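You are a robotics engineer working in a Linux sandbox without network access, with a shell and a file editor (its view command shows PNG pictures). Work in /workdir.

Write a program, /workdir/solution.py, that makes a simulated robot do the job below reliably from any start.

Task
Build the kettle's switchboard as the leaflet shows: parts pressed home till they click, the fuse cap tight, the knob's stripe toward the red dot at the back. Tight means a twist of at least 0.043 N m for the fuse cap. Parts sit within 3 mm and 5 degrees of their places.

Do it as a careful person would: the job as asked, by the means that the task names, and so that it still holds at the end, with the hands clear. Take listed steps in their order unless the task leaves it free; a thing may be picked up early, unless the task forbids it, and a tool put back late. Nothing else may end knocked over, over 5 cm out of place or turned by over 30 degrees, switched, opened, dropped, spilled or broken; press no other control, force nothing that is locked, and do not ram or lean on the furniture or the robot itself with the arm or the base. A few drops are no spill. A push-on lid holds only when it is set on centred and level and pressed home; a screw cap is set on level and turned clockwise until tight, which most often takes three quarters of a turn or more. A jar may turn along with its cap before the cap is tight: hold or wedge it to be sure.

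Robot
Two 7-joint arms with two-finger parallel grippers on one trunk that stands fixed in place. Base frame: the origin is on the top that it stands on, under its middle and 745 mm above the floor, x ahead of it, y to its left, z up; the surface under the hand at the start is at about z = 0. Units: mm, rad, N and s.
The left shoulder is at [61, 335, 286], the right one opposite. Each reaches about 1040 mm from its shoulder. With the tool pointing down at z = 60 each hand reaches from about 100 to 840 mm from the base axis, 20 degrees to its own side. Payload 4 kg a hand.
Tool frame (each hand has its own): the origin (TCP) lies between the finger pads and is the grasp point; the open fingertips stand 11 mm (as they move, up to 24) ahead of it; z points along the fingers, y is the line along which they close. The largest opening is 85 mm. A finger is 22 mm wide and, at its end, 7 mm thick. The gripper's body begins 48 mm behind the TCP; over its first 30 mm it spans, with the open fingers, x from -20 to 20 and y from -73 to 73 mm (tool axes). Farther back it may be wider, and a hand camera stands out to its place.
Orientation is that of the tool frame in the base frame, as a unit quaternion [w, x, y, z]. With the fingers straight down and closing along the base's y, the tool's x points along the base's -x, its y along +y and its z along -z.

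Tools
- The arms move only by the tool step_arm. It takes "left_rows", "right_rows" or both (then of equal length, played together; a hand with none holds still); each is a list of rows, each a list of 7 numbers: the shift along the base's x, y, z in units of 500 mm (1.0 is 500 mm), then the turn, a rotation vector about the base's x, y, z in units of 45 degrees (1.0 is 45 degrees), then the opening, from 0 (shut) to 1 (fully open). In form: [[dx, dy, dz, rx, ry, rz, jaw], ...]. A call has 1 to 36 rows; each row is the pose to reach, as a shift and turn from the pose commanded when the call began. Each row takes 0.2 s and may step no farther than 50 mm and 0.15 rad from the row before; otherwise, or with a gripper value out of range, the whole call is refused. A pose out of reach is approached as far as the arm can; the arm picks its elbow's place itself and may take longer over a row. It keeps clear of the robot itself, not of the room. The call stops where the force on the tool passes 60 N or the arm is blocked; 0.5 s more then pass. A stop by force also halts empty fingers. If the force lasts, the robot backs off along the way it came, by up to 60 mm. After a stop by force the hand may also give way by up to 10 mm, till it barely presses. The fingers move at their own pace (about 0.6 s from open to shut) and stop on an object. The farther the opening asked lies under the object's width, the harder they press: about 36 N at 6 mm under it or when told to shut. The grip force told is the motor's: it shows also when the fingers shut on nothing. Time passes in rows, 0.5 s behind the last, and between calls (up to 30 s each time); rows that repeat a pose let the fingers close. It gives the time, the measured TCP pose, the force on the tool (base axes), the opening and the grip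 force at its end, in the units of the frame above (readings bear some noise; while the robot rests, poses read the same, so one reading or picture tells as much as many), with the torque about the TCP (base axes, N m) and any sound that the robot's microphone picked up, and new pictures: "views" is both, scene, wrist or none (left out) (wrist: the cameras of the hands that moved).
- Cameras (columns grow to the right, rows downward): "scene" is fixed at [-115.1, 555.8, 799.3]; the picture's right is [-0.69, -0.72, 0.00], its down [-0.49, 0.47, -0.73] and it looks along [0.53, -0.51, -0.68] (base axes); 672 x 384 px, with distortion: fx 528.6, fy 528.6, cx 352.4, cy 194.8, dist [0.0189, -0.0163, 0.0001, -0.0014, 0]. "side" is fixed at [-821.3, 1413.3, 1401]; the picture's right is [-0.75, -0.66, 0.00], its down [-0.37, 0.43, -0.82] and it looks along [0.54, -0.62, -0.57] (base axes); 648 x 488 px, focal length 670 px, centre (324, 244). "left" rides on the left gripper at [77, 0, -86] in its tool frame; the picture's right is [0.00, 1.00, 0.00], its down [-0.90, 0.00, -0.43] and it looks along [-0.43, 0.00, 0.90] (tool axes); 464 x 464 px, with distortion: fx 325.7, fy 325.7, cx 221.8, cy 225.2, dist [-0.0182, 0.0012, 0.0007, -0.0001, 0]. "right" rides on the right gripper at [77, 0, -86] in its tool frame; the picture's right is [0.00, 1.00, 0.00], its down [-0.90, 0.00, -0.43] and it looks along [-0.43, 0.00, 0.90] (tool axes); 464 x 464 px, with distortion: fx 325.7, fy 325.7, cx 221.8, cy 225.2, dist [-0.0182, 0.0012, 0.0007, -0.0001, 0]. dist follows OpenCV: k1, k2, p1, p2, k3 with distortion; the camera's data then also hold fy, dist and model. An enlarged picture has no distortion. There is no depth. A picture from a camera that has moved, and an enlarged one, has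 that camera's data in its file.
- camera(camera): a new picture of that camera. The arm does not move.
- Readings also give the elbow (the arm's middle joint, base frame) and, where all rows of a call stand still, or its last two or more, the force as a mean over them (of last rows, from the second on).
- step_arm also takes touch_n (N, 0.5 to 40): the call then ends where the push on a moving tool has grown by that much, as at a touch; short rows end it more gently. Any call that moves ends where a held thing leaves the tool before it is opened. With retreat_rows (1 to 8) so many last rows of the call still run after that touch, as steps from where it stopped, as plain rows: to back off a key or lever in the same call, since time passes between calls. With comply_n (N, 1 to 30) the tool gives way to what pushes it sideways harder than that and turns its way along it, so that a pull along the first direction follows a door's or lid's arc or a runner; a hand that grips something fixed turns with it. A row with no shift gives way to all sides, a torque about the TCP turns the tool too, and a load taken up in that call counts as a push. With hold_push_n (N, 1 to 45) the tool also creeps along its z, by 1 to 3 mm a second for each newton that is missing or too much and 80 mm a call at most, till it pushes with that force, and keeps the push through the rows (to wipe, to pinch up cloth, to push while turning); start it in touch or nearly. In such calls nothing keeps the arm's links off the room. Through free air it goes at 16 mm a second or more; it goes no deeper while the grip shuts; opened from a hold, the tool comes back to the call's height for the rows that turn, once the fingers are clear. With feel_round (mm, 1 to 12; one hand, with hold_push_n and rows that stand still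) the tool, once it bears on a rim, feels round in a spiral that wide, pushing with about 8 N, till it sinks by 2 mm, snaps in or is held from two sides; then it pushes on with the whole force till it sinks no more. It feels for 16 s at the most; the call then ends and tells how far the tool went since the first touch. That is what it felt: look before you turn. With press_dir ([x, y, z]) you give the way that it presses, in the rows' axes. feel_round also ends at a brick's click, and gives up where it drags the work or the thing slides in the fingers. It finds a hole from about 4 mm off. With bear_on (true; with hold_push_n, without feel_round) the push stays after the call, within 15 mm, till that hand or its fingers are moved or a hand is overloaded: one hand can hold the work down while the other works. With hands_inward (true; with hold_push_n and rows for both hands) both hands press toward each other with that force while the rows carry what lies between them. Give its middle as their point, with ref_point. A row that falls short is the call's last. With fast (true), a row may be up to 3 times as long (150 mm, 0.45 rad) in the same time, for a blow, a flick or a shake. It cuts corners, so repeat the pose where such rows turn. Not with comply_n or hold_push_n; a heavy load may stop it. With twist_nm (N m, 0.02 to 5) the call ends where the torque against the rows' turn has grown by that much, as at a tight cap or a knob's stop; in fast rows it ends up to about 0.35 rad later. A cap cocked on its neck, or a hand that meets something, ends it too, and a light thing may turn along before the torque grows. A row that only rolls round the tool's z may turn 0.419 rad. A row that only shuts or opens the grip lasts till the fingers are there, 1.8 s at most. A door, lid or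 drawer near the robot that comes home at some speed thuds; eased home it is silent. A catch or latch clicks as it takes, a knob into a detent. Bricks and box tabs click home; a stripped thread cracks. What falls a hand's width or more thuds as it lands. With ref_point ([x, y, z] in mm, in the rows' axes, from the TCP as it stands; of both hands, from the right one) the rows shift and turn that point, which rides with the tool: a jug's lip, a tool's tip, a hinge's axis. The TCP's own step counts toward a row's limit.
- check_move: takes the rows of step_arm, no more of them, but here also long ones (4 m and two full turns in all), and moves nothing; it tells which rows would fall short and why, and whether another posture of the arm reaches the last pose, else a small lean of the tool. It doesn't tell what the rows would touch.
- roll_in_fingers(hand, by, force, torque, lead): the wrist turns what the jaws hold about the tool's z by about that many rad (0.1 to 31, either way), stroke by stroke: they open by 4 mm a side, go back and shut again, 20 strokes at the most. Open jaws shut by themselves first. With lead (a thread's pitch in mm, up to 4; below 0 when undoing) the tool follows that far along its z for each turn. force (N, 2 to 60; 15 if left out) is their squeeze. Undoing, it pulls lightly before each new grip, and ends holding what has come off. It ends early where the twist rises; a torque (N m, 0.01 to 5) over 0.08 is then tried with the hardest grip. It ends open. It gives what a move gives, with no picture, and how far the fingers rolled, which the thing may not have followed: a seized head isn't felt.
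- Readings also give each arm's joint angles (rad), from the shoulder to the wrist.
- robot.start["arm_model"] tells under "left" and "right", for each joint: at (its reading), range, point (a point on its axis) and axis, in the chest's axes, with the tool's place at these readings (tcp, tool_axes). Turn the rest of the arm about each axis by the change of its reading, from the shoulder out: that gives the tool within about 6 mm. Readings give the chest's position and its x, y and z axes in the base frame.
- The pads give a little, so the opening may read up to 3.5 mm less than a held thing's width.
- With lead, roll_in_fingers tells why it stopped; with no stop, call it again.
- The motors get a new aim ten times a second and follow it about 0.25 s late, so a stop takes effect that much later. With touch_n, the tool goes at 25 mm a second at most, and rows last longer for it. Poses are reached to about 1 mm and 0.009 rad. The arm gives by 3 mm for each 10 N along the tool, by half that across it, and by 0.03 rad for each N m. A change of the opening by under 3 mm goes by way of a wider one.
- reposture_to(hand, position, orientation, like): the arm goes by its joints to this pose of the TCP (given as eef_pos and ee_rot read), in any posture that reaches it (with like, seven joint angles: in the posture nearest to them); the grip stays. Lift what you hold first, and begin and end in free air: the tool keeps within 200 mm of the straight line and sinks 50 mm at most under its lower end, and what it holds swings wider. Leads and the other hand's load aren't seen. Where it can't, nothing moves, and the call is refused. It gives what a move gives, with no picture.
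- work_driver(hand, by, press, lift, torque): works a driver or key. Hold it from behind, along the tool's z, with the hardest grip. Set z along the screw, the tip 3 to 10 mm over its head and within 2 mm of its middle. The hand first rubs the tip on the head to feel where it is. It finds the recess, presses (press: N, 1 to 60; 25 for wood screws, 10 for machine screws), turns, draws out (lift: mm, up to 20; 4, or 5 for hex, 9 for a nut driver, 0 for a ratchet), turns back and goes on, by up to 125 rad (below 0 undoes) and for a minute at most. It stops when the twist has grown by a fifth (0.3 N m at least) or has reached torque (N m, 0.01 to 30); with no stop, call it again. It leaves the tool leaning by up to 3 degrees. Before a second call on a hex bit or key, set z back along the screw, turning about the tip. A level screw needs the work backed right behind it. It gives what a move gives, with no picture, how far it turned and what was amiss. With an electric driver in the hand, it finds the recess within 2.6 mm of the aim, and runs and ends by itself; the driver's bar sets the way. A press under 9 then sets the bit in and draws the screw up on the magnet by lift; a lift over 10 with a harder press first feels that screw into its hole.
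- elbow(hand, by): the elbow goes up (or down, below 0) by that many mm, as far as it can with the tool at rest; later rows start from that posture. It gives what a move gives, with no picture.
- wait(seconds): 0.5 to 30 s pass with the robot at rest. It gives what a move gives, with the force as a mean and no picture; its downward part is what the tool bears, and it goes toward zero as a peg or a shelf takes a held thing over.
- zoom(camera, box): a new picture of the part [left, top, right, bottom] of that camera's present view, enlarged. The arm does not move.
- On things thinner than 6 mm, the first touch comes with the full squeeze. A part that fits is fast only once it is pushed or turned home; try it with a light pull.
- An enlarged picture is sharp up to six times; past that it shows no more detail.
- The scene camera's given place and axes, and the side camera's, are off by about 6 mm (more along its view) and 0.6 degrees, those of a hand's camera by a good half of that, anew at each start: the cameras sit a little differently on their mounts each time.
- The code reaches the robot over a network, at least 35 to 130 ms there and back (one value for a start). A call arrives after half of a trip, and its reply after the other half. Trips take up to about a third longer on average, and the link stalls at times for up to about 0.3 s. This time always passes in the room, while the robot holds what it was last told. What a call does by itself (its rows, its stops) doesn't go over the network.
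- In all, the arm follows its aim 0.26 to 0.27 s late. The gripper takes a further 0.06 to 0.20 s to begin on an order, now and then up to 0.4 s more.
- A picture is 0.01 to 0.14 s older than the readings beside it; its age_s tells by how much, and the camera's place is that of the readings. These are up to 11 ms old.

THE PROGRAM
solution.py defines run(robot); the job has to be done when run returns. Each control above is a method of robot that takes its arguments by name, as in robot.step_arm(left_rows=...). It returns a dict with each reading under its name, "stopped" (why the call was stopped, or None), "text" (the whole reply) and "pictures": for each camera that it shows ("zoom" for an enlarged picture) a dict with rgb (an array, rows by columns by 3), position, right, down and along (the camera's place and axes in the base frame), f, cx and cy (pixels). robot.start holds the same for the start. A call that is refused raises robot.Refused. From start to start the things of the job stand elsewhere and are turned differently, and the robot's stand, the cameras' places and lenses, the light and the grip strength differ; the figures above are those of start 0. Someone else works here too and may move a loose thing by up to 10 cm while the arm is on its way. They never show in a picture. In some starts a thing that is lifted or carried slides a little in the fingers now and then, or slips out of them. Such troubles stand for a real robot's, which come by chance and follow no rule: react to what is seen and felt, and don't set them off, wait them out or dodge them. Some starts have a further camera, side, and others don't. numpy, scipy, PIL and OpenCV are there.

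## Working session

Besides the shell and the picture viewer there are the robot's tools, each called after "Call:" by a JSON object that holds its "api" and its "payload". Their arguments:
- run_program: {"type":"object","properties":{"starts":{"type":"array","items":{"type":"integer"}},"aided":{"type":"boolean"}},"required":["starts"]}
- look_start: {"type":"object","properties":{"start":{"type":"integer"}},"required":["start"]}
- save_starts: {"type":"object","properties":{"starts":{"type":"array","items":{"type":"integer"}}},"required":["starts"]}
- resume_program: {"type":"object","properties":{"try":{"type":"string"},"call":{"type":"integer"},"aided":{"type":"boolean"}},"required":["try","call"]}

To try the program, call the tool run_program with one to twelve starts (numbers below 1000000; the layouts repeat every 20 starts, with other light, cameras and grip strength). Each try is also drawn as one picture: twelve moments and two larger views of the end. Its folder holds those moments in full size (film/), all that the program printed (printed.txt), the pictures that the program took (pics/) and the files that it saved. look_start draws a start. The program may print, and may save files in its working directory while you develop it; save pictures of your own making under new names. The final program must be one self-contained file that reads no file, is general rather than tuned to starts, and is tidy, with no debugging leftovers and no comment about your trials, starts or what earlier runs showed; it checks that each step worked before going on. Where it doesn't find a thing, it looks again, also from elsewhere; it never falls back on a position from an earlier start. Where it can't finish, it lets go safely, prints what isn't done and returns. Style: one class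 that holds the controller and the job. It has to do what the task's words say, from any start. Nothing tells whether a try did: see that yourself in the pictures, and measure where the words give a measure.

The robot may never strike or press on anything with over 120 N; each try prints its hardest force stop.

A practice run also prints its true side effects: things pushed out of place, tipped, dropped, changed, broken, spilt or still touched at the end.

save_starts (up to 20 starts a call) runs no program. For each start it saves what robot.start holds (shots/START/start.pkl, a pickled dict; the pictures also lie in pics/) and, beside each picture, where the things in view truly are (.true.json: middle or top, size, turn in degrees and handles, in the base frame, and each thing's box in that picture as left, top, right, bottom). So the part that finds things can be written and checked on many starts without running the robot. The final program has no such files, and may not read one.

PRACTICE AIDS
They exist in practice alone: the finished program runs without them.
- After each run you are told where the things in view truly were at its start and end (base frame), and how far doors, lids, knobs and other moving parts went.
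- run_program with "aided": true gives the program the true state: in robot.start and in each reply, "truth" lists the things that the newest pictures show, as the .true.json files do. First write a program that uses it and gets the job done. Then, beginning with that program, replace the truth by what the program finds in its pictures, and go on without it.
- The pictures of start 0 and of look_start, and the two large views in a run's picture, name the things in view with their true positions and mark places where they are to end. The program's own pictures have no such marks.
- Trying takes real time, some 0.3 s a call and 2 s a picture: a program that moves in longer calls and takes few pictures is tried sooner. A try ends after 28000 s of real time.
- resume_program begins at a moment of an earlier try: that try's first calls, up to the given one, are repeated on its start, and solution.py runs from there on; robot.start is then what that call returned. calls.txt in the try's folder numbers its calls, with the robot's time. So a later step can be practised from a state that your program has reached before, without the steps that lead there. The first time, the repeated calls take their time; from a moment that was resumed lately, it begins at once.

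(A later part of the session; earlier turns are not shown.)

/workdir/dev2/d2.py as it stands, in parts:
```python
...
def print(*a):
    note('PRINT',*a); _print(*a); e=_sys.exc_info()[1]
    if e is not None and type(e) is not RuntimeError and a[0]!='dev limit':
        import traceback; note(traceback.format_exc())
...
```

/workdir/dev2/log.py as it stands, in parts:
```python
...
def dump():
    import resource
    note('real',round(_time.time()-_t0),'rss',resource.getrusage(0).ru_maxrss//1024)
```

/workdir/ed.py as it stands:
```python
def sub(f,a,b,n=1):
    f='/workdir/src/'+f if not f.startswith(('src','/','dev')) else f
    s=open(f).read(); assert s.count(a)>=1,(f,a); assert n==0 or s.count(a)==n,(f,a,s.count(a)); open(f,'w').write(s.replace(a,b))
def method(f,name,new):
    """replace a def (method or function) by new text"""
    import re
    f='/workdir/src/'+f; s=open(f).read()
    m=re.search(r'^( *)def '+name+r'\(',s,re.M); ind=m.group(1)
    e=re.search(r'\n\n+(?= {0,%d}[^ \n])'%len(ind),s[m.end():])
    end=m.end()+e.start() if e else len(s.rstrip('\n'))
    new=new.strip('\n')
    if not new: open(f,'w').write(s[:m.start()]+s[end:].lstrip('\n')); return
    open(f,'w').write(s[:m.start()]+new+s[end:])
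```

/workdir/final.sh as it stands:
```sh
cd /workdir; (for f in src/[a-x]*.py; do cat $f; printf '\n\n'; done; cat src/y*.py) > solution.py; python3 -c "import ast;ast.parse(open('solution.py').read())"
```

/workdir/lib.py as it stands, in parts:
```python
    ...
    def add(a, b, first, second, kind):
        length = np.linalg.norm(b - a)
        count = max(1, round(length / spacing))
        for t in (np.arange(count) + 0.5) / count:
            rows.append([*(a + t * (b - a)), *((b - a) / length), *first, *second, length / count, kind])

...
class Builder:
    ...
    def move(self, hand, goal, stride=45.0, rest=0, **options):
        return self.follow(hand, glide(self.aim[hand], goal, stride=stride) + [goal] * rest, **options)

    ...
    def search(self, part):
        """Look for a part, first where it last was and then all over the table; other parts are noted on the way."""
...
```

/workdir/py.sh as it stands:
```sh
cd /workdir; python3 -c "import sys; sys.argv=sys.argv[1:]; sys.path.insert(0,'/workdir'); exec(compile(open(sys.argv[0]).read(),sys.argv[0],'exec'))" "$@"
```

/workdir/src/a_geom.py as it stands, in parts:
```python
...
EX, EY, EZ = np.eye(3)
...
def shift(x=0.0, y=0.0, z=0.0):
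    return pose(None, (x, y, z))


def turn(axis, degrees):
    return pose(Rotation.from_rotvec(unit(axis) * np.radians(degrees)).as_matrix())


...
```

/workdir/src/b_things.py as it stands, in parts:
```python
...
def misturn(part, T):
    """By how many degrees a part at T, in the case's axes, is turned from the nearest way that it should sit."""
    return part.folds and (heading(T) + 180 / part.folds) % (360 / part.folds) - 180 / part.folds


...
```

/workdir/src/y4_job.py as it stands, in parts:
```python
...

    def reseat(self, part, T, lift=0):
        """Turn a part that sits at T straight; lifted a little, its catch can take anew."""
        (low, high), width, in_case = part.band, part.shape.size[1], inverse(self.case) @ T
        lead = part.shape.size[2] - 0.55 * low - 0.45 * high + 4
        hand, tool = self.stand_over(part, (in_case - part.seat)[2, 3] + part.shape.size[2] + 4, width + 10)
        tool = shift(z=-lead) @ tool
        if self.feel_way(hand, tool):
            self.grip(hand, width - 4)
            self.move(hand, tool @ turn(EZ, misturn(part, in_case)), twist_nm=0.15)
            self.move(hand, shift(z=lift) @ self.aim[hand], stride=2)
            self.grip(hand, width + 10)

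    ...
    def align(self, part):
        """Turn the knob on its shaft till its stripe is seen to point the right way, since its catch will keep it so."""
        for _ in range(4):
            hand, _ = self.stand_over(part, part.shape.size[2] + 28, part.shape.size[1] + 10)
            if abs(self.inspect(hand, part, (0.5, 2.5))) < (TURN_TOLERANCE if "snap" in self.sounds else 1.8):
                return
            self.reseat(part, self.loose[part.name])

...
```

Call:
{"api": "run_program", "payload": {"starts": [15,42,46,47,13,18], "aided": true}}

```text
start 15: the program ran to its end; ended at 253 s after 187 calls; force stops 0; side effects: none; picture: runs/038_start15/film.png
truly, at the start (base frame, mm): fuse middle [435.0, 300.0, 27.0], turned -90.0 degrees; fuse holder middle [145.0, 56.0, 11.0], turned -5.0 degrees; pilot lamp middle [58.0, -84.0, 17.0], turned -114.0 degrees; red switch middle [372.0, -248.0, 26.0], turned -54.0 degrees; three-pin socket middle [234.0, 331.0, 25.0], turned 109.0 degrees; white switch middle [227.0, 188.0, 26.0], turned -132.0 degrees; two-pin socket middle [191.0, 256.0, 25.0], turned 35.0 degrees; timer unit middle [365.0, -312.0, 30.0], turned 97.0 degrees; cover frame middle [255.0, -10.0, 24.0], turned -90.0 degrees; fuse cap middle [313.0, 306.0, 20.0], turned -172.0 degrees; timer knob middle [415.0, -392.0, 13.0], turned -79.0 degrees; night light middle [475.0, -228.0, 34.0], turned -30.0 degrees; switchboard case middle [380.0, -10.0, 34.0], turned -90.0 degrees; green work board middle [340.0, -10.0, 14.0], turned -90.0 degrees; leaflet middle [610.0, -110.0, 133.0], turned -90.0 degrees
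truly, at the end (base frame, mm): fuse middle [435.0, 300.0, 27.0], turned -90.0 degrees; fuse holder middle [145.0, 56.0, 11.0], turned -5.0 degrees; red switch middle [372.0, -248.0, 26.0], turned -54.0 degrees; three-pin socket middle [234.0, 331.0, 25.0], turned 109.0 degrees; white switch middle [227.0, 188.0, 26.0], turned -132.0 degrees; two-pin socket middle [191.0, 256.0, 25.0], turned 36.0 degrees; timer unit middle [380.0, -100.0, 60.0], turned -90.0 degrees; cover frame middle [255.0, -10.0, 24.0], turned -90.0 degrees; fuse cap middle [313.0, 306.0, 20.0], turned -172.0 degrees; timer knob middle [380.0, -100.0, 79.0], turned -91.0 degrees; night light middle [475.0, -228.0, 34.0], turned -30.0 degrees; switchboard case middle [380.0, -10.0, 34.0], turned -90.0 degrees; green work board middle [340.0, -10.0, 14.0], turned -90.0 degrees; leaflet middle [610.0, -110.0, 133.0], turned -90.0 degrees

start 42: the program ran to its end; ended at 272 s after 184 calls; force stops 0; side effects: none; picture: runs/038_start42/film.png
truly, at the start (base frame, mm): fuse middle [435.0, 200.0, 27.0], turned -90.0 degrees; fuse holder middle [258.0, 219.0, 28.0], turned -5.0 degrees; pilot lamp middle [374.0, -367.0, 26.0], turned 36.0 degrees; red switch middle [335.0, -295.0, 26.0], turned -72.0 degrees; three-pin socket middle [642.0, 141.0, 16.0], turned -100.0 degrees; white switch middle [299.0, 141.0, 26.0], turned -179.0 degrees; two-pin socket middle [531.0, 74.0, 16.0], turned 51.0 degrees; timer unit middle [169.0, -316.0, 26.0], turned -122.0 degrees; cover frame middle [255.0, -110.0, 24.0], turned -90.0 degrees; fuse cap middle [377.0, 285.0, 10.0], turned -1.0 degrees; timer knob middle [319.0, -387.0, 18.0], turned -117.0 degrees; night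 light middle [333.0, -449.0, 34.0], turned 95.0 degrees; leaflet middle [606.0, -200.0, 133.0], turned -91.0 degrees; switchboard case middle [380.0, -110.0, 34.0], turned -90.0 degrees; green work board middle [340.0, -110.0, 14.0], turned -90.0 degrees
truly, at the end (base frame, mm): fuse middle [435.0, 200.0, 27.0], turned -90.0 degrees; fuse holder middle [258.0, 219.0, 28.0], turned -5.0 degrees; pilot lamp middle [374.0, -367.0, 26.0], turned 36.0 degrees; red switch middle [335.0, -295.0, 26.0], turned -72.0 degrees; three-pin socket middle [642.0, 141.0, 16.0], turned -100.0 degrees; white switch middle [299.0, 141.0, 26.0], turned -179.0 degrees; two-pin socket middle [531.0, 74.0, 16.0], turned 51.0 degrees; timer unit middle [380.0, -200.0, 60.0], turned -90.0 degrees; cover frame middle [255.0, -110.0, 24.0], turned -90.0 degrees; fuse cap middle [377.0, 285.0, 10.0], turned -1.0 degrees; timer knob middle [380.0, -200.0, 79.0], turned -89.0 degrees; night light middle [333.0, -449.0, 34.0], turned 95.0 degrees; switchboard case middle [380.0, -110.0, 34.0], turned -90.0 degrees; green work board middle [340.0, -110.0, 14.0], turned -90.0 degrees; leaflet middle [606.0, -200.0, 133.0], turned -91.0 degrees

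start 46: the program ran to its end; ended at 226 s after 167 calls; force stops 0; side effects: none; picture: runs/038_start46/film.png
truly, at the start (base frame, mm): fuse middle [385.0, 200.0, 27.0], turned -90.0 degrees; fuse holder middle [398.0, 127.0, 28.0], turned -151.0 degrees; pilot lamp middle [104.0, -30.0, 17.0], turned 4.0 degrees; red switch middle [321.0, -311.0, 26.0], turned 46.0 degrees; three-pin socket middle [379.0, 286.0, 16.0], turned -31.0 degrees; white switch middle [155.0, 49.0, 26.0], turned -158.0 degrees; two-pin socket middle [115.0, 189.0, 20.0], turned 21.0 degrees; timer unit middle [400.0, -327.0, 30.0], turned -73.0 degrees; cover frame middle [205.0, -110.0, 24.0], turned -90.0 degrees; fuse cap middle [229.0, 142.0, 20.0], turned -177.0 degrees; timer knob middle [343.0, -415.0, 18.0], turned 131.0 degrees; night light middle [287.0, -472.0, 34.0], turned -175.0 degrees; switchboard case middle [330.0, -110.0, 34.0], turned -90.0 degrees; green work board middle [290.0, -110.0, 14.0], turned -90.0 degrees; leaflet middle [564.0, -282.0, 133.0], turned -91.0 degrees
truly, at the end (base frame, mm): fuse middle [385.0, 200.0, 27.0], turned -90.0 degrees; fuse holder middle [398.0, 127.0, 28.0], turned -151.0 degrees; pilot lamp middle [104.0, -30.0, 17.0], turned 4.0 degrees; red switch middle [321.0, -311.0, 26.0], turned 46.0 degrees; three-pin socket middle [379.0, 286.0, 16.0], turned -31.0 degrees; white switch middle [155.0, 49.0, 26.0], turned -158.0 degrees; two-pin socket middle [115.0, 189.0, 20.0], turned 21.0 degrees; timer unit middle [330.0, -200.0, 60.0], turned -90.0 degrees; cover frame middle [205.0, -110.0, 24.0], turned -90.0 degrees; fuse cap middle [229.0, 142.0, 20.0], turned -177.0 degrees; timer knob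 middle [330.0, -200.0, 79.0], turned -90.0 degrees; night light middle [287.0, -472.0, 34.0], turned -175.0 degrees; switchboard case middle [330.0, -110.0, 34.0], turned -90.0 degrees; green work board middle [290.0, -110.0, 14.0], turned -90.0 degrees; leaflet middle [564.0, -282.0, 133.0], turned -91.0 degrees; steeping pan middle [245.0, 820.0, 25.0], turned -90.0 degrees

start 47: the program ran to its end; ended at 247 s after 180 calls; force stops 0; side effects: none; picture: runs/038_start47/film.png
truly, at the start (base frame, mm): fuse middle [435.0, 350.0, 27.0], turned -90.0 degrees; fuse holder middle [400.0, 361.0, 28.0], turned -179.0 degrees; pilot lamp middle [336.0, -294.0, 26.0], turned -65.0 degrees; red switch middle [378.0, -222.0, 26.0], turned -167.0 degrees; three-pin socket middle [158.0, 106.0, 16.0], turned -57.0 degrees; white switch middle [168.0, 229.0, 17.0], turned -31.0 degrees; two-pin socket middle [576.0, 300.0, 16.0], turned 174.0 degrees; timer unit middle [303.0, -142.0, 30.0], turned 151.0 degrees; cover frame middle [255.0, 40.0, 24.0], turned -90.0 degrees; fuse cap middle [261.0, 304.0, 20.0], turned 144.0 degrees; timer knob middle [272.0, -328.0, 18.0], turned -157.0 degrees; night light middle [401.0, -365.0, 25.0], turned 173.0 degrees; switchboard case middle [380.0, 40.0, 34.0], turned -90.0 degrees; green work board middle [340.0, 40.0, 14.0], turned -90.0 degrees; leaflet middle [608.0, -65.0, 133.0], turned -91.0 degrees
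truly, at the end (base frame, mm): fuse middle [435.0, 350.0, 27.0], turned -90.0 degrees; fuse holder middle [400.0, 361.0, 28.0], turned -179.0 degrees; pilot lamp middle [336.0, -294.0, 26.0], turned -65.0 degrees; red switch middle [378.0, -222.0, 26.0], turned -167.0 degrees; three-pin socket middle [158.0, 106.0, 16.0], turned -57.0 degrees; white switch middle [168.0, 229.0, 17.0], turned -31.0 degrees; two-pin socket middle [576.0, 300.0, 16.0], turned 174.0 degrees; timer unit middle [380.0, -50.0, 60.0], turned -90.0 degrees; cover frame middle [255.0, 40.0, 24.0], turned -90.0 degrees; fuse cap middle [261.0, 304.0, 20.0], turned 144.0 degrees; timer knob middle [380.0, -50.0, 79.0], turned -89.0 degrees; night light middle [401.0, -365.0, 25.0], turned 173.0 degrees; switchboard case middle [380.0, 40.0, 34.0], turned -90.0 degrees; green work board middle [340.0, 40.0, 14.0], turned -90.0 degrees; leaflet middle [608.0, -65.0, 133.0], turned -91.0 degrees

start 13: the program ran to its end; ended at 237 s after 164 calls; force stops 0; side effects: none; picture: runs/038_start13/film.png
truly, at the start (base frame, mm): fuse middle [385.0, 350.0, 27.0], turned -90.0 degrees; fuse holder middle [92.0, 117.0, 19.0], turned 125.0 degrees; pilot lamp middle [150.0, -172.0, 26.0], turned -18.0 degrees; red switch middle [370.0, -143.0, 26.0], turned 158.0 degrees; three-pin socket middle [512.0, 257.0, 16.0], turned 139.0 degrees; white switch middle [159.0, 252.0, 26.0], turned 58.0 degrees; two-pin socket middle [310.0, 404.0, 25.0], turned -2.0 degrees; timer unit middle [347.0, -225.0, 30.0], turned 81.0 degrees; cover frame middle [205.0, 40.0, 24.0], turned -90.0 degrees; fuse cap middle [368.0, 397.0, 20.0], turned -13.0 degrees; timer knob middle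 [300.0, -164.0, 18.0], turned 8.0 degrees; night light middle [212.0, -114.0, 34.0], turned 175.0 degrees; leaflet middle [563.0, -33.0, 133.0], turned -89.0 degrees; switchboard case middle [330.0, 40.0, 34.0], turned -90.0 degrees; green work board middle [290.0, 40.0, 14.0], turned -90.0 degrees
truly, at the end (base frame, mm): fuse middle [385.0, 350.0, 27.0], turned -90.0 degrees; fuse holder middle [92.0, 117.0, 19.0], turned 125.0 degrees; pilot lamp middle [150.0, -172.0, 26.0], turned -18.0 degrees; red switch middle [331.0, -219.0, 26.0], turned 158.0 degrees; three-pin socket middle [512.0, 257.0, 16.0], turned 139.0 degrees; white switch middle [159.0, 252.0, 26.0], turned 58.0 degrees; two-pin socket middle [310.0, 404.0, 25.0], turned -2.0 degrees; timer unit middle [330.0, -50.0, 60.0], turned -90.0 degrees; cover frame middle [205.0, 40.0, 24.0], turned -90.0 degrees; fuse cap middle [368.0, 397.0, 20.0], turned -12.0 degrees; timer knob middle [330.0, -50.0, 79.0], turned -90.0 degrees; night light middle [212.0, -114.0, 34.0], turned 175.0 degrees; switchboard case middle [330.0, 40.0, 34.0], turned -90.0 degrees; green work board middle [290.0, 40.0, 14.0], turned -90.0 degrees; leaflet middle [563.0, -33.0, 133.0], turned -89.0 degrees

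start 18: the program ran to its end; ended at 260 s after 187 calls; force stops 0; side effects: none; picture: runs/038_start18/film.png
truly, at the start (base frame, mm): fuse middle [385.0, 250.0, 27.0], turned -90.0 degrees; fuse holder middle [106.0, 11.0, 19.0], turned -35.0 degrees; pilot lamp middle [234.0, -376.0, 26.0], turned 85.0 degrees; red switch middle [288.0, -286.0, 26.0], turned -69.0 degrees; three-pin socket middle [191.0, 267.0, 25.0], turned -15.0 degrees; white switch middle [164.0, 197.0, 26.0], turned 0.0 degrees; two-pin socket middle [469.0, 233.0, 16.0], turned -115.0 degrees; timer unit middle [353.0, -497.0, 21.0], turned -54.0 degrees; cover frame middle [205.0, -60.0, 24.0], turned -90.0 degrees; fuse cap middle [333.0, 259.0, 20.0], turned -136.0 degrees; timer knob middle [341.0, -372.0, 18.0], turned 72.0 degrees; night light middle [447.0, -419.0, 25.0], turned -113.0 degrees; leaflet middle [560.0, -160.0, 133.0], turned -90.0 degrees; switchboard case middle [330.0, -60.0, 34.0], turned -90.0 degrees; green work board middle [290.0, -60.0, 14.0], turned -90.0 degrees
truly, at the end (base frame, mm): fuse middle [385.0, 250.0, 27.0], turned -90.0 degrees; fuse holder middle [106.0, 11.0, 19.0], turned -35.0 degrees; pilot lamp middle [234.0, -376.0, 26.0], turned 85.0 degrees; red switch middle [288.0, -286.0, 26.0], turned -69.0 degrees; three-pin socket middle [191.0, 267.0, 25.0], turned -15.0 degrees; white switch middle [164.0, 197.0, 26.0], turned 0.0 degrees; two-pin socket middle [469.0, 233.0, 16.0], turned -115.0 degrees; timer unit middle [330.0, -150.0, 60.0], turned -90.0 degrees; cover frame middle [205.0, -60.0, 24.0], turned -90.0 degrees; fuse cap middle [333.0, 259.0, 20.0], turned -136.0 degrees; timer knob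 middle [330.0, -150.0, 79.0], turned -89.0 degrees; night light middle [447.0, -419.0, 25.0], turned -113.0 degrees; switchboard case middle [330.0, -60.0, 34.0], turned -90.0 degrees; green work board middle [290.0, -60.0, 14.0], turned -90.0 degrees; leaflet middle [560.0, -160.0, 133.0], turned -90.0 degrees
```

```bash
cd /workdir; for s in 15 42 46 47 13 18; do echo == $s; grep -h '@@\|PRINT\|Error' runs/038_start$s/log.txt | sed "s/'//g" | cut -c1-140; done
```

```text
== 15
@@ timer unit est 0.2 true 0.0 z 39.0 case -0.2 [snap]
@@ misturn 4
@@ timer knob est 5.1 true 5.0 z 72.0 case -0.1 []
@@ timer knob est -0.4 true 0.0 z 72.0 case -0.1 []
@@ timer knob est -0.6 true 0.0 z 70.0 case 0.0 [snap]
@@ [snap]
@@ pulled [snap, pop]
@@ pressed [snap, pop, snap]
@@ timer knob est -0.2 true 0.0 z 70.0 case -0.2 [snap, pop, snap]
@@ pulled [snap, pop, snap, pop]
@@ pressed [snap, pop, snap, pop, snap]
@@ timer knob est -0.7 true -1.0 z 70.0 case -0.1 [snap, pop, snap, pop, snap]
== 42
@@ timer unit est 0.2 true 0.0 z 39.0 case -0.2 [snap]
@@ misturn 4
@@ timer knob est 1.3 true 1.0 z 72.0 case -0.1 []
@@ timer knob est 1.2 true 1.0 z 70.0 case -0.1 [snap]
@@ [snap]
@@ pulled [snap, pop]
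@@ pressed [snap, pop, snap]
@@ timer knob est 1.3 true 1.0 z 70.0 case -0.2 [snap, pop, snap]
@@ pulled [snap, pop, snap, pop]
@@ pressed [snap, pop, snap, pop, snap]
@@ timer knob est 1.7 true 1.0 z 70.0 case -0.2 [snap, pop, snap, pop, snap]
== 46
@@ timer unit est 0.3 true 0.0 z 39.0 case 0.1 [snap]
@@ misturn -5
@@ timer knob est -6.0 true -6.0 z 72.0 case 0.1 []
@@ timer knob est -0.3 true -1.0 z 72.0 case 0.1 []
@@ timer knob est 0.2 true -1.0 z 70.0 case 0.1 [snap]
@@ [snap]
@@ pulled [snap, pop]
@@ pressed [snap, pop, snap]
@@ timer knob est 1.2 true 1.0 z 70.0 case 0.1 [snap, pop, snap]
@@ pulled [snap, pop, snap, pop]
@@ pressed [snap, pop, snap, pop, snap]
@@ timer knob est 1.0 true 0.0 z 70.0 case 0.0 [snap, pop, snap, pop, snap]
== 47
@@ timer unit est -0.0 true 0.0 z 39.0 case 0.0 [snap]
@@ misturn -5
@@ timer knob est -4.4 true -4.0 z 72.0 case 0.0 []
@@ timer knob est -0.1 true 0.0 z 72.0 case 0.0 []
@@ timer knob est 0.1 true 0.0 z 70.0 case 0.1 [snap]
@@ [snap]
@@ pulled [snap, pop]
@@ pressed [snap, pop, snap]
@@ timer knob est 0.2 true 0.0 z 70.0 case 0.1 [snap, pop, snap]
@@ pulled [snap, pop, snap, pop]
@@ pressed [snap, pop, snap, pop, snap]
@@ timer knob est 0.8 true 1.0 z 70.0 case -0.1 [snap, pop, snap, pop, snap]
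== 13
@@ timer unit est -0.1 true 0.0 z 39.0 case 0.4 [snap]
@@ misturn 4
@@ timer knob est 3.7 true 4.0 z 72.0 case 0.5 []
@@ timer knob est -0.0 true 0.0 z 72.0 case 0.4 []
@@ timer knob est -0.0 true 0.0 z 70.0 case 0.4 [snap]
@@ [snap]
@@ pulled [snap, pop]
@@ pressed [snap, pop, snap]
@@ timer knob est -0.1 true 0.0 z 70.0 case 0.4 [snap, pop, snap]
@@ pulled [snap, pop, snap, pop]
@@ pressed [snap, pop, snap, pop, snap]
@@ timer knob est -0.2 true 0.0 z 70.0 case 0.3 [snap, pop, snap, pop, snap]
== 18
@@ timer unit est 0.4 true 0.0 z 39.0 case -0.3 [snap]
@@ misturn 12
@@ timer knob est 11.1 true 11.0 z 72.0 case -0.3 []
@@ timer knob est 1.4 true 1.0 z 70.0 case -0.2 [snap]
@@ timer knob est 1.3 true 1.0 z 70.0 case -0.2 [snap]
@@ [snap]
@@ pulled [snap, pop]
@@ pressed [snap, pop, snap]
@@ timer knob est 1.8 true 1.0 z 70.0 case -0.2 [snap, pop, snap]
@@ pulled [snap, pop, snap, pop]
@@ pressed [snap, pop, snap, pop, snap]
@@ timer knob est 0.5 true 1.0 z 70.0 case -0.3 [snap, pop, snap, pop, snap]
```

```bash
cd /workdir && n=$(grep -n 'est 11.1' runs/038_start18/log.txt | cut -d: -f1); sed -n "$n,+14p" runs/038_start18/log.txt | sed -e 's/ q=\[[^]]*\]//' -e 's/, /,/g' | cut -c1-220; n=$(grep -n 'est -6.0' runs/038_start46/log.txt | cut -d: -f1); sed -n "$n,+10p" runs/038_start46/log.txt | sed -e 's/ q=\[[^]]*\]//' -e 's/, /,/g' | cut -c1-220; grep -n "def tip_depth" -A5 src/*.py
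```

```text
@@ timer knob est 11.1 true 11.0 z 72.0 case -0.3 []
#133 t=190.0 cpu=1.1 step right 1 stand_over<reseat  p=[328.3,-150.2,137.9] F=[0.5,-0.1,-0.4] M=[-0.03,0.02,0.01] w=35.1  e=[-1.1,-0.5,-0.3]
#134 t=191.3 cpu=0.0 step right 3 stand_over<reseat  p=[329.2,-149.2,116.4] F=[0.4,-0.3,-0.6] M=[0.01,0.0,0.0] w=35.1  e=[-0.5,0.6,-0.3]
#135 t=193.7 cpu=0.0 step right 9 feel_way<reseat {'touch_n': 6} p=[329.2,-150.0,104.2] F=[-0.6,-0.4,0.1] M=[-0.03,0.01,-0.07] w=35.1  e=[-0.5,-0.2,0.8]
#136 t=194.7 cpu=0.0 step right 1 grip<reseat  p=[329.3,-149.9,104.3] F=[-1.1,0.7,0.3] M=[0.02,0.01,0.0] w=25.3  e=[-0.3,-0.0,0.7]
#137 t=195.7 cpu=0.0 step right 2 reseat<align {'twist_nm': 0.15} p=[329.4,-150.0,102.9] F=[0.2,-0.5,-0.6] M=[-0.07,-0.02,0.01] w=25.3 heard: snap e=[-0.3,-0.2,-0.5]
#138 t=196.5 cpu=0.0 step right 1 reseat<align  p=[329.4,-149.9,102.9] F=[0.7,-0.7,0.1] M=[0.0,0.02,0.0] w=25.3  e=[-0.2,-0.0,-0.4]
#139 t=198.1 cpu=0.0 step right 1 grip<reseat  p=[329.4,-149.9,102.9] F=[-0.7,0.2,-0.6] M=[-0.03,-0.01,0.02] w=35.5  e=[-0.2,-0.0,-0.4]
#140 t=199.7 cpu=0.0 step right 5 stand_over<align  p=[329.1,-150.9,139.2] F=[-0.9,0.4,-0.3] M=[0.04,-0.03,0.02] w=35.5  e=[-0.5,-1.0,1.0]
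#141 t=200.9 cpu=0.0 step right 3 stand_over<align  p=[329.6,-150.0,138.4] F=[-0.2,0.1,0.0] M=[0.03,-0.02,0.0] w=35.5  e=[-0.1,-0.2,0.2]
#142 cpu=0.0 zoom right v72 inspect None None
>> sight_case True [330.23 -59.84  59.  ] -90.24
#143 cpu=0.0 zoom right v73 inspect [ 330. -150.   79.] 62.89
>> fit_in_place timer knob sup 0.84 col 0.93 [-0.9,1.0,2.0] tilt 0.0 yaw 1.4
>> inspect timer knob 1.4 ['snap']
@@ timer knob est -6.0 true -6.0 z 72.0 case 0.1 []
#117 t=165.5 cpu=0.9 step right 1 stand_over<reseat  p=[330.5,-200.6,138.3] F=[0.1,-0.2,0.6] M=[-0.01,0.0,0.0] w=34.9  e=[-0.2,-0.6,0.1]
#118 t=166.7 cpu=0.0 step right 3 stand_over<reseat  p=[330.8,-200.0,116.9] F=[0.2,-0.1,0.5] M=[0.02,0.03,-0.01] w=34.9  e=[0.4,-0.3,0.2]
#119 t=169.1 cpu=0.0 step right 9 feel_way<reseat {'touch_n': 6} p=[330.3,-200.6,102.7] F=[-0.4,0.2,-0.8] M=[0.01,0.0,0.03] w=34.9  e=[-0.1,-0.9,-0.7]
#120 t=170.3 cpu=0.0 step right 1 grip<reseat  p=[330.3,-200.6,102.7] F=[0.0,-0.4,-0.5] M=[0.0,0.01,0.01] w=25.4  e=[-0.1,-0.7,-0.5]
#121 t=171.1 cpu=0.0 step right 1 reseat<align {'twist_nm': 0.15} p=[330.1,-200.3,103.6] F=[-0.1,-0.8,-0.4] M=[0.0,0.03,0.02] w=25.4  e=[-0.3,-0.6,0.2]
#122 t=171.9 cpu=0.0 step right 1 reseat<align  p=[330.1,-200.3,103.2] F=[-0.9,-0.3,0.0] M=[-0.02,0.0,-0.02] w=25.4  e=[-0.2,-0.5,-0.2]
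#123 t=173.5 cpu=0.0 step right 1 grip<reseat  p=[330.1,-200.3,103.2] F=[0.2,-0.1,0.2] M=[0.01,0.01,0.01] w=35.2  e=[-0.2,-0.5,-0.2]
#124 t=175.2 cpu=0.0 step right 5 stand_over<align  p=[330.6,-200.2,138.4] F=[-0.1,-1.3,0.5] M=[0.0,0.03,-0.02] w=35.2  e=[0.3,-0.4,0.2]
#125 t=176.3 cpu=0.0 step right 2 stand_over<align  p=[330.5,-200.0,138.1] F=[-0.1,0.7,-0.6] M=[0.01,0.02,-0.05] w=35.2  e=[0.1,-0.3,-0.1]
#126 cpu=0.0 zoom right v60 inspect None None
src/d_arm.py:169:def tip_depth(opening):
src/d_arm.py-170-    return float(np.interp(opening, (0, 10, 25, 40, 50, 60, 70, 85), (24.2, 24.4, 23.9, 22.5, 21, 18.9, 16.4, 11)))
src/d_arm.py-171-
src/d_arm.py-172-
src/d_arm.py-173-def chain(a, b, radius, count):
src/d_arm.py-174-    return np.c_[np.linspace(a, b, count), np.full(count, float(radius))]
```

```bash
cd /workdir && cat > /tmp/e3.py <<'EOF'
from ed import *
sub('y4_job.py','''    def reseat(self, part, T, lift=0):
        """Turn a part that sits at T straight; lifted a little, its catch can take anew."""''','''    def reseat(self, part, T, lift):
        """Lift a part that sits at T a little, turn it straight and let it go again."""''')
sub('y4_job.py','''            self.move(hand, tool @ turn(EZ, misturn(part, in_case)), twist_nm=0.15)
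            self.move(hand, shift(z=lift) @ self.aim[hand], stride=2)
''','''            self.move(hand, shift(z=lift) @ tool, stride=2)
            self.move(hand, shift(z=lift) @ tool @ turn(EZ, misturn(part, in_case)), twist_nm=0.15)
''')
sub('y4_job.py','self.reseat(part, self.loose[part.name])','self.reseat(part, self.loose[part.name], lift=1.5)')
EOF
sh py.sh /tmp/e3.py; sh final.sh; awk 'length>120{print FILENAME": "FNR": "length}' src/*.py | wc -l; awk 'length>125{print FILENAME":"FNR": "$0}' src/*.py | wc -l; cat src/a_geom.py | head -30
```

```text
94
42
import contextlib
import functools
import itertools
import re
from types import SimpleNamespace

import cv2
import numpy as np
from scipy.optimize import least_squares, linear_sum_assignment, linprog
from scipy.spatial import ConvexHull
from scipy.spatial.transform import Rotation

# ---------------------------------------------------------------- poses (4 x 4, mm)

EX, EY, EZ = np.eye(3)


def unit(v):
    v = np.asarray(v, float)
    return v / (np.linalg.norm(v, axis=-1, keepdims=True) + 1e-12)


def pose(rotation=None, position=(0, 0, 0)):
    T = np.eye(4)
    if rotation is not None:
        T[:3, :3] = rotation
    T[:3, 3] = position
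    return T
```

```bash
cd /workdir && cp -r src keep/src_038 && cat > /tmp/wrap.py <<'EOF'
import io,tokenize,glob,ast,re,textwrap
W=120
def wrap_file(fn):
    src=open(fn).read(); left=[]
    head='class X:\n' if re.search(r'/y[2-9]',fn) else ''
    skip=set()
    while True:
        text=head+src; lines=text.split('\n')
        long=[i for i,l in enumerate(lines) if len(l)>W and l not in skip]
        if not long: break
        i=long[0]; l=lines[i]; ind=len(l)-len(l.lstrip())
        if l.strip().startswith('"""') and l.strip().endswith('"""'):
            skip.add(l); left.append(l); continue
        toks=list(tokenize.generate_tokens(io.StringIO(text).readline))
        stack=[]; cands=[]
        for k,t in enumerate(toks):
            if t.start[0]-1>i: break
            if t.start[0]-1==i and stack and t.start[1]>ind:
                prev=toks[k-1]; col=stack[-1]
                kind=None
                if t.string in('for','if','and','or','else') and t.type==1: kind={'for':0,'if':0.3,'and':0.3,'or':0.2,'else':0.8}[t.string]
                elif prev.string==',' and t.string not in ')]}': kind=0.5
                if kind is not None and t.start[1]<=W and col+len(l)-t.start[1]<=W:
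                    cands.append((len(stack)+kind-t.start[1]/300,t.start[1],col))
            if t.type==54 or t.type==tokenize.OP:
                if t.string in '([{': stack.append(t.end[1])
                elif t.string in ')]}': stack.pop()
        if not cands: skip.add(l); left.append(l); continue
        _,c,col=min(cands)
        lines[i:i+1]=[l[:c].rstrip(),' '*col+l[c:]]
        src='\n'.join(lines)[len(head):]
    old=open(fn).read()
    assert ast.dump(ast.parse(head+old))==ast.dump(ast.parse(head+src))
    open(fn,'w').write(src)
    for l in left: print(fn[-12:],len(l),l.strip())
for fn in sorted(glob.glob('/workdir/src/*.py')): wrap_file(fn)
EOF
python3 /tmp/wrap.py; diff -r keep/src_038 src | grep '^>' | cut -c3- | head -150
```

```text
_pictures.py 132 """The share of the predicted edges that the views confirm, and their length; upright weighs those that run down the picture."""
c/c2_find.py 122 # colour: share, then the means and the spreads of log red / green, log green / blue and log brightness, against the mat's
c/c2_find.py 126 if len(rows) * pixel_area > 50 and size < 190 and (TABLE_TOP[0] < on_board).all() and (on_board < TABLE_TOP[1]).all():
c/c2_find.py 137 weights = np.maximum(0, towards @ shape.normals[::step].T) * shape.skin_shown[:, ::step][(towards @ VIEW_DIRECTIONS.T).argmax(1)]
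c/c2_find.py 126 poses = ORIENTATIONS[(part.folds == 1) | ((ups[:, 0] > -0.01) & ((np.abs(ups[:, 1]) < 0.3) | (not part.is_round)))].copy()
src/d_arm.py 122 """Joint angles for the tool poses, found from Q and eased for so many rounds, and which of the poses were reached."""
src/d_arm.py 124 """The different postures that reach a tool pose, the easiest first, each with its cost; a straight wrist costs more."""
src/d_arm.py 129 """The joint angles along a path from the posture q, or None where the arm cannot follow. In rows it moves them the least."""
src/d_arm.py 137 gaps = np.minimum(gaps, np.sqrt((flat[:, 0] - x) ** 2 + (flat[:, 1] - y) ** 2 + (flat[:, 2] - z) ** 2) - flat[:, 3] - radius)
/e_grasps.py 133 """Where the fingers can close on a part at T: the pose between two faces, their distance and sides, and if it is a makeshift."""
1_control.py 122 """The pose that the arm now tends to: the rows' end, mended a little by the reading, which scatters around it."""
1_control.py 125 """Play rows in legs, the shorter the nearer the elbow is to anything, and stop short where it strays toward that."""
y2_search.py 123 """Look whether a part that was last near the case has come to lie on it, where its colours do not give it away."""
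y2_search.py 121 """The best fit of a part that stands upright in one of these poses, measured from its stand or from the case."""
y2_search.py 124 """Whether a fit is plausible, clear of the robot's trunk, and not where that part has twice been sought in vain."""
c/y3_plan.py 128 """For either bend of the wrist the easiest posture in which an arm backs off from work at a tool pose, and its cost."""
c/y3_plan.py 123 """The hand, the grip and the destination that bring a part on from T at the least cost; None if there are none."""
rc/y4_job.py 126 """Bring a hand upright over a part's seat, its fingertips at this height of the part; gives the hand and its pose."""
rc/y4_job.py 126 """Push on a part from so far above with the fingertips; gives the hand, and whether they felt the part to be down."""
rc/y4_job.py 122 """Press a part that sits in its guide home, and the module under it too if a catch has let go; gives the hand."""
rc/y4_job.py 121 """Turn the knob on its shaft till its stripe is seen to point the right way, since its catch will keep it so."""
        rows.append(np.c_[places, hull.equations[face, :3],
                          np.tile((areas.sum() / count, COLOURS.index(colour)), (count, 1))])
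    clips = [(np.array([(x, side * 17.0, z) for x, z in ((-3.1, 3), (3.1, 3), (3.1, 12), (-3.1, 12))]), side * EY,
              "any")
def make_part(name, shape, seat, band, entry, release, press, folds=2, is_round=False, stand=None, clicks=True,
              host=None):
    slot_part("three-pin socket", 3, module(44, "white", marks=holes((7.4, 0, 11), (5.5, -9.5, -8), (5.5, 9.5, -8))),
              folds=1),
    slot_part("timer unit", 6, module(44, "white", [(lathe((6, 31), (6, 40.5), (4, 42), sides=12), "steel")], dial()),
              folds=1),
                                         *[(block(10.4, 41.2, 0, 9, x=x), "gold") for x in (-117.8, 117.8)]],
                                        spacing=3),
                                  for low, high, colour in ((6, 29, "any"), (0, 6, "steel"), (29, 35, "steel"))],
                                 spacing=1),
              shift(SLOTS[0][0], 0, 11), (0, 21), 7.5, 2.5, (0, 21, 4), 0, True, clicks=False,
              host=("fuse holder", 26)),
                                       [(outline(2.6, 11, 17.8, 0, 5.6), EZ, "white"),
                                        (ring(6.4, 0, sides=12), -EZ, None)]),
                                         *[(lathe((2.4, 0), (4.2, 2), (4.2, 16), x=x, sides=8), "any")
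                                           for x in (-9.5, 9.5)]]),
        return ({hand: mounts[hand] @ twist(p[6 * i:6 * i + 6] / (100, 100, 100, 1, 1, 1))
                 for i, hand in enumerate(HANDS)},
    "black": ((.35, .28, -.14, -.15, .03, .04, .35), (.25, .09, .07, -1.45, .1, .08, .3),
              (.2, .5, .32, -1.15, .08, .13, .28),
    "white": ((.7, .28, -.13, .95, .03, .04, .16), (.15, .29, -.07, .65, .03, .04, .2),
              (.15, .3, 0, .05, .07, .07, .45)),
    "red": ((.4, 1.37, -.03, -.14, .12, .05, .2), (.3, 1.05, -.12, .27, .15, .04, .2),
            (.2, 1.4, .14, -.75, .25, .1, .25),
    "green": ((.45, -.11, .32, .2, .04, .06, .22), (.35, -.09, .4, -.26, .09, .07, .25),
              (.2, 0, .2, .36, .07, .08, .28)),
    "gold": ((.45, .43, .38, .43, .025, .08, .18), (.25, .39, .22, .6, .025, .09, .18),
             (.2, .42, .53, -.5, .07, .15, .25),
    "brown": ((.4, .65, .4, -.7, .04, .09, .33), (.35, .59, .23, -.4, .05, .08, .25),
              (.25, .48, .03, .06, .06, .08, .26)),
    "wood": ((.45, .49, .25, .33, .03, .05, .16), (.35, .46, .19, .52, .03, .06, .16),
             (.15, .52, .3, .05, .035, .045, .24),
             (.05, .53, .32, -.35, .04, .05, .2), (.04, .15, .08, .05, .08, .04, .25),
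             (.04, .33, .15, .15, .08, .05, .3))}
            bells = [np.exp(-0.5 * ((axis - mean) / spread) ** 2) / spread
                     for axis, mean, spread in zip(SHADES, lump, lump[3:])]
                                       for feature, axis in zip(features, SHADES)], [*map(len, SHADES)],
                                      mode="clip").astype(np.int32)
        slopes = [np.linalg.norm(right * np.cos(a) + down * np.sin(a), axis=2)
                  for a in np.arange(6, dtype=np.float32) * np.pi / 6]
            pieces = {"leaflet": [(LEAFLET_ROOM, "any")],
                      "board": [piece for piece in shape.solids if piece[1] == "any"],
    solids = [apply(T, points) for name, (shape, T) in things.items() if name != "leaflet"
              for points, _ in shape.solids]
        which, index, places, row, column, area = sighted(view, local, shape.skin[::step],
                                                          weights * shape.area[::step] * step)
        score += np.bincount(which, area * (2 * FITS[shape.colour[::step][index], view.shade[row, column]] - 1),
                             len(poses))
    steps = [(keep, 12, (0, 0, size / 4), (size, size, 0))
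             for keep, size in ((20, 16), (10, 10), (6, 6), (4, 4), (3, 3), (3, 2))]
    laid = judge(FRAME, fit_pose(FRAME.shape, lay_frame(laid, scene.heights), views, reaches[2:], LEVEL,
                                 scene.screens), views, scene)
    free = climb(shape, settle(poses), views, [(keep, tries, (a, a, a), (d, d, 0)) for keep, tries, a, d in steps],
                 settle, 100)
    standing = climb(shape, poses[:20], views,
                     [(keep // 4, 2 * tries, (0, 0, a), (d, d, 0)) for keep, tries, a, d in steps], settle, 100)
    places = [best_fit(found.part.shape, around(found.T, 2), [view], (4, 2.5, 1.5, 1), SLIDING, scene.screens)[0]
              for view in views]
    return [SimpleNamespace(**{**vars(view), "T": shift(*(found.T - T)[:3, 3]) @ view.T})
            for view, T in zip(views, places)]
        fits = {name: best_of(refine(fit.part, T, views, scene) for T in (fit.T, *rough[name][0]))
                for name, fit in fits.items()}
    scores = np.array([[fit[name].score if name in fit and is_credible(fit[name]) else 0 for name in names]
                       for fit in fits])
    steps = [(keep, 12, (size / 3, size / 3, size / 3), (size, size, 0))
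             for keep, size in ((80, 12), (40, 8), (20, 5), (10, 3), (5, 2))]
    far = np.array([slipped(*slip)
                    for slip in itertools.product(range(-10, 11, 2), range(-4, 13, 2), range(-30, 31, 5))])
             for swing, wrist,
             bend in ((0, 0, 0), (0, 0, -1.7), (0.7, 1.3, 0), (-0.7, -1.3, 0), (0, 1.3, -1.7), (0, -1.3, -1.7))
FURTHER_STATIONS = [(hand, camera_over(x, side * y - 20, 400, 180 + side * yaw, lean))
                    for hand, side in zip(HANDS, (1, -1))
                 (-46, 10, -118, 16), (83, 0, -102, 24), (55, 0, -116, 12), (62, -25, -160, 24), (62, 25, -160, 24)],
                float)
    knuckle, link = np.array([0, y + 25.7, z - 51]), np.array([0, 30.6 + 31.7 * np.cos(crank),
                                                               -83.5 + 31.7 * np.sin(crank)])
        finger += [chain((x, y + 8, z - 43), knuckle + (x, 0, 0), 7, 3),
                   chain(knuckle + (x, 0, -8), link + (x, 0, 0), 8, 5),
    return np.vstack([link_spheres(arm, posture)[0],
                      carried(tool, np.vstack([PALM, chain((0, -30, -20), (0, 30, -20), 45, 2)]))])
        face = np.array([(x, 0, z) for x in np.arange(0.5, breadth) - breadth / 2
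                         for z in np.arange(0.5, height) - height / 2])
            costs = np.where(covered > 12, -0.5 * np.log(covered / 200 + 1e-6),
                             np.inf) + 0.015 * np.abs(slides - slides[0])
            yield SimpleNamespace(width=width, costs=costs + 3 * is_makeshift, tools=np.array(tools),
                                  is_makeshift=is_makeshift)
            rows = [[*(T[:3, 3] - start[:3, 3]) / 500, *rotvec(T @ inverse(start)) / (np.pi / 4),
                     self.opening[hand] / 85]
            if rising is None or sinking is None or not is_clear([A, B], margin + 6,
                                                                 np.array([rising[-1], sinking[-1]])):
            ends = [(raised(starts[i], level), raised(goals[k], level)) for i, k in ((0, 0), (1, 1), (1, 0))
                    for level in levels]
                    if self.steer(hand, before) and all(self.swing(hand, *to)
                                                        for to in swings) and self.steer(hand, after):
            mat = np.vstack([on_level(view, np.argwhere(FITS[COLOURS.index("mat")][view.shade] > 0.7)[::20, ::-1],
                                      BOARD_TOP)
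        return [self.look(hand)
                for station in (camera_over(x + 60, y, 290), camera_over(x, y - side * 80, 270, 90 * side))
            rounds.insert(0,
                          sorted(STATIONS, key=lambda station: np.linalg.norm(station[1][:2, 3] - (40, 0) - place))[:2])
            self.check_places(hand, wide, wanted,
                              [shift(z=height) @ seat for height in np.arange(0, wanted.entry - 2, 4)])
                spots += [spot for spot in find_spots(view, self.board) if spot.whole
                          or np.linalg.norm(spot.point - view.aim) < 35]
            steps = [(keep, 30, (size, size, size), (size, size, size / 3))
                     for keep, size in ((1, 5), (8, 4), (6, 2), (3, 1))]
        tall = [(planes, corners)
                for planes, corners in self.obstacles(but=[part.name]) if corners[:, 2].max() > BOARD_TOP + 1]
        merit = room - 0.03 * np.linalg.norm(spots - near,
                                             axis=1) - 0.3 * np.maximum(0, spots[:, 0] - self.leaflet[0, 3] + 130)
            if len(chosen) < 4 and room[i] > 3 and np.ptp(levels[i]) < 1 and all(np.linalg.norm(spots[i] - spot) > 90
                                                                                 for spot in chosen):
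                room_to_right[key] = tilt(place) < 45 or clearance(carried(tools, PALM), solids,
                                                                   self.trunk_spheres()).max() > 22
                goals.append(SimpleNamespace(T=shift(z=0.6) @ place, seat=None, cost=cost, weight=0.6,
                                             steepest=STEEPEST))
                Q = None if bend(posture) in found else track(arm, [shift(z=30) @ tool, tool @ shift(z=-BACK_OFF)],
                                                              posture)
            hold.costs += cramp(T @ hold.tools, hold.spheres, solids,
                                trunk) + 0.6 * (slant(T @ hold.tools[0]) / 45) ** 2
                            best = SimpleNamespace(cost=total, part=part, hand=hand, grasp=grasp, width=hold.width,
                                                   goal=goal,
        best.spare = next((spare for spare in (18, 14, 10)
                           if cramp((T @ best.grasp)[None], working_spheres(best.width, spare + 4),
            onward = [goal
                      for goal in self.destinations(part, place) if steps_to_upright(goal.T) < steps_to_upright(place)]
            goals = [goal
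                     for goal in goals if beside(goal.T, place) > 45 or angle_between(goal.T[:3, 2], place[:3, 2]) > 20]
            case, support = best_fit(shape, [case, *around(self.case, 4)], views, (6, 4, 2.5, 1.5, 1, 0.5), LEVEL,
                                     screens)
        self.sight_held([self.look(held.hand, apply(shift(z=35) @ place, held.part.shape.middle),
                                   1.6 * held.part.shape.size.max())])
            places = sorted((self.board @ FRAME_REST @ seat for seat in seats(FRAME)),
                            key=lambda place: gap(place, T)[1])
            places.sort(key=lambda place: clearance(carried(place @ inverse(held.T), PALM), solids,
                                                    self.trunk_spheres()) < 15)
        nudges = [(0, 0), (0, 0), (1, 0), (-1, 0), (0, 1), (0, -1),
                  *((step, 0) for step in (2, -2, 3, -3) if part is FUSE)]
        ways = [(cost + 0.3 * self.is_parked(hand), hand, tool, posture) for hand in HANDS
                for tool in tools[::1 + 2 * part.is_round]
        self.order("roll_in_fingers", hand=hand, by=by, force=15, torque=CAP_TORQUE,
                   lead=float(np.copysign(CAP_PITCH, by)))
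```

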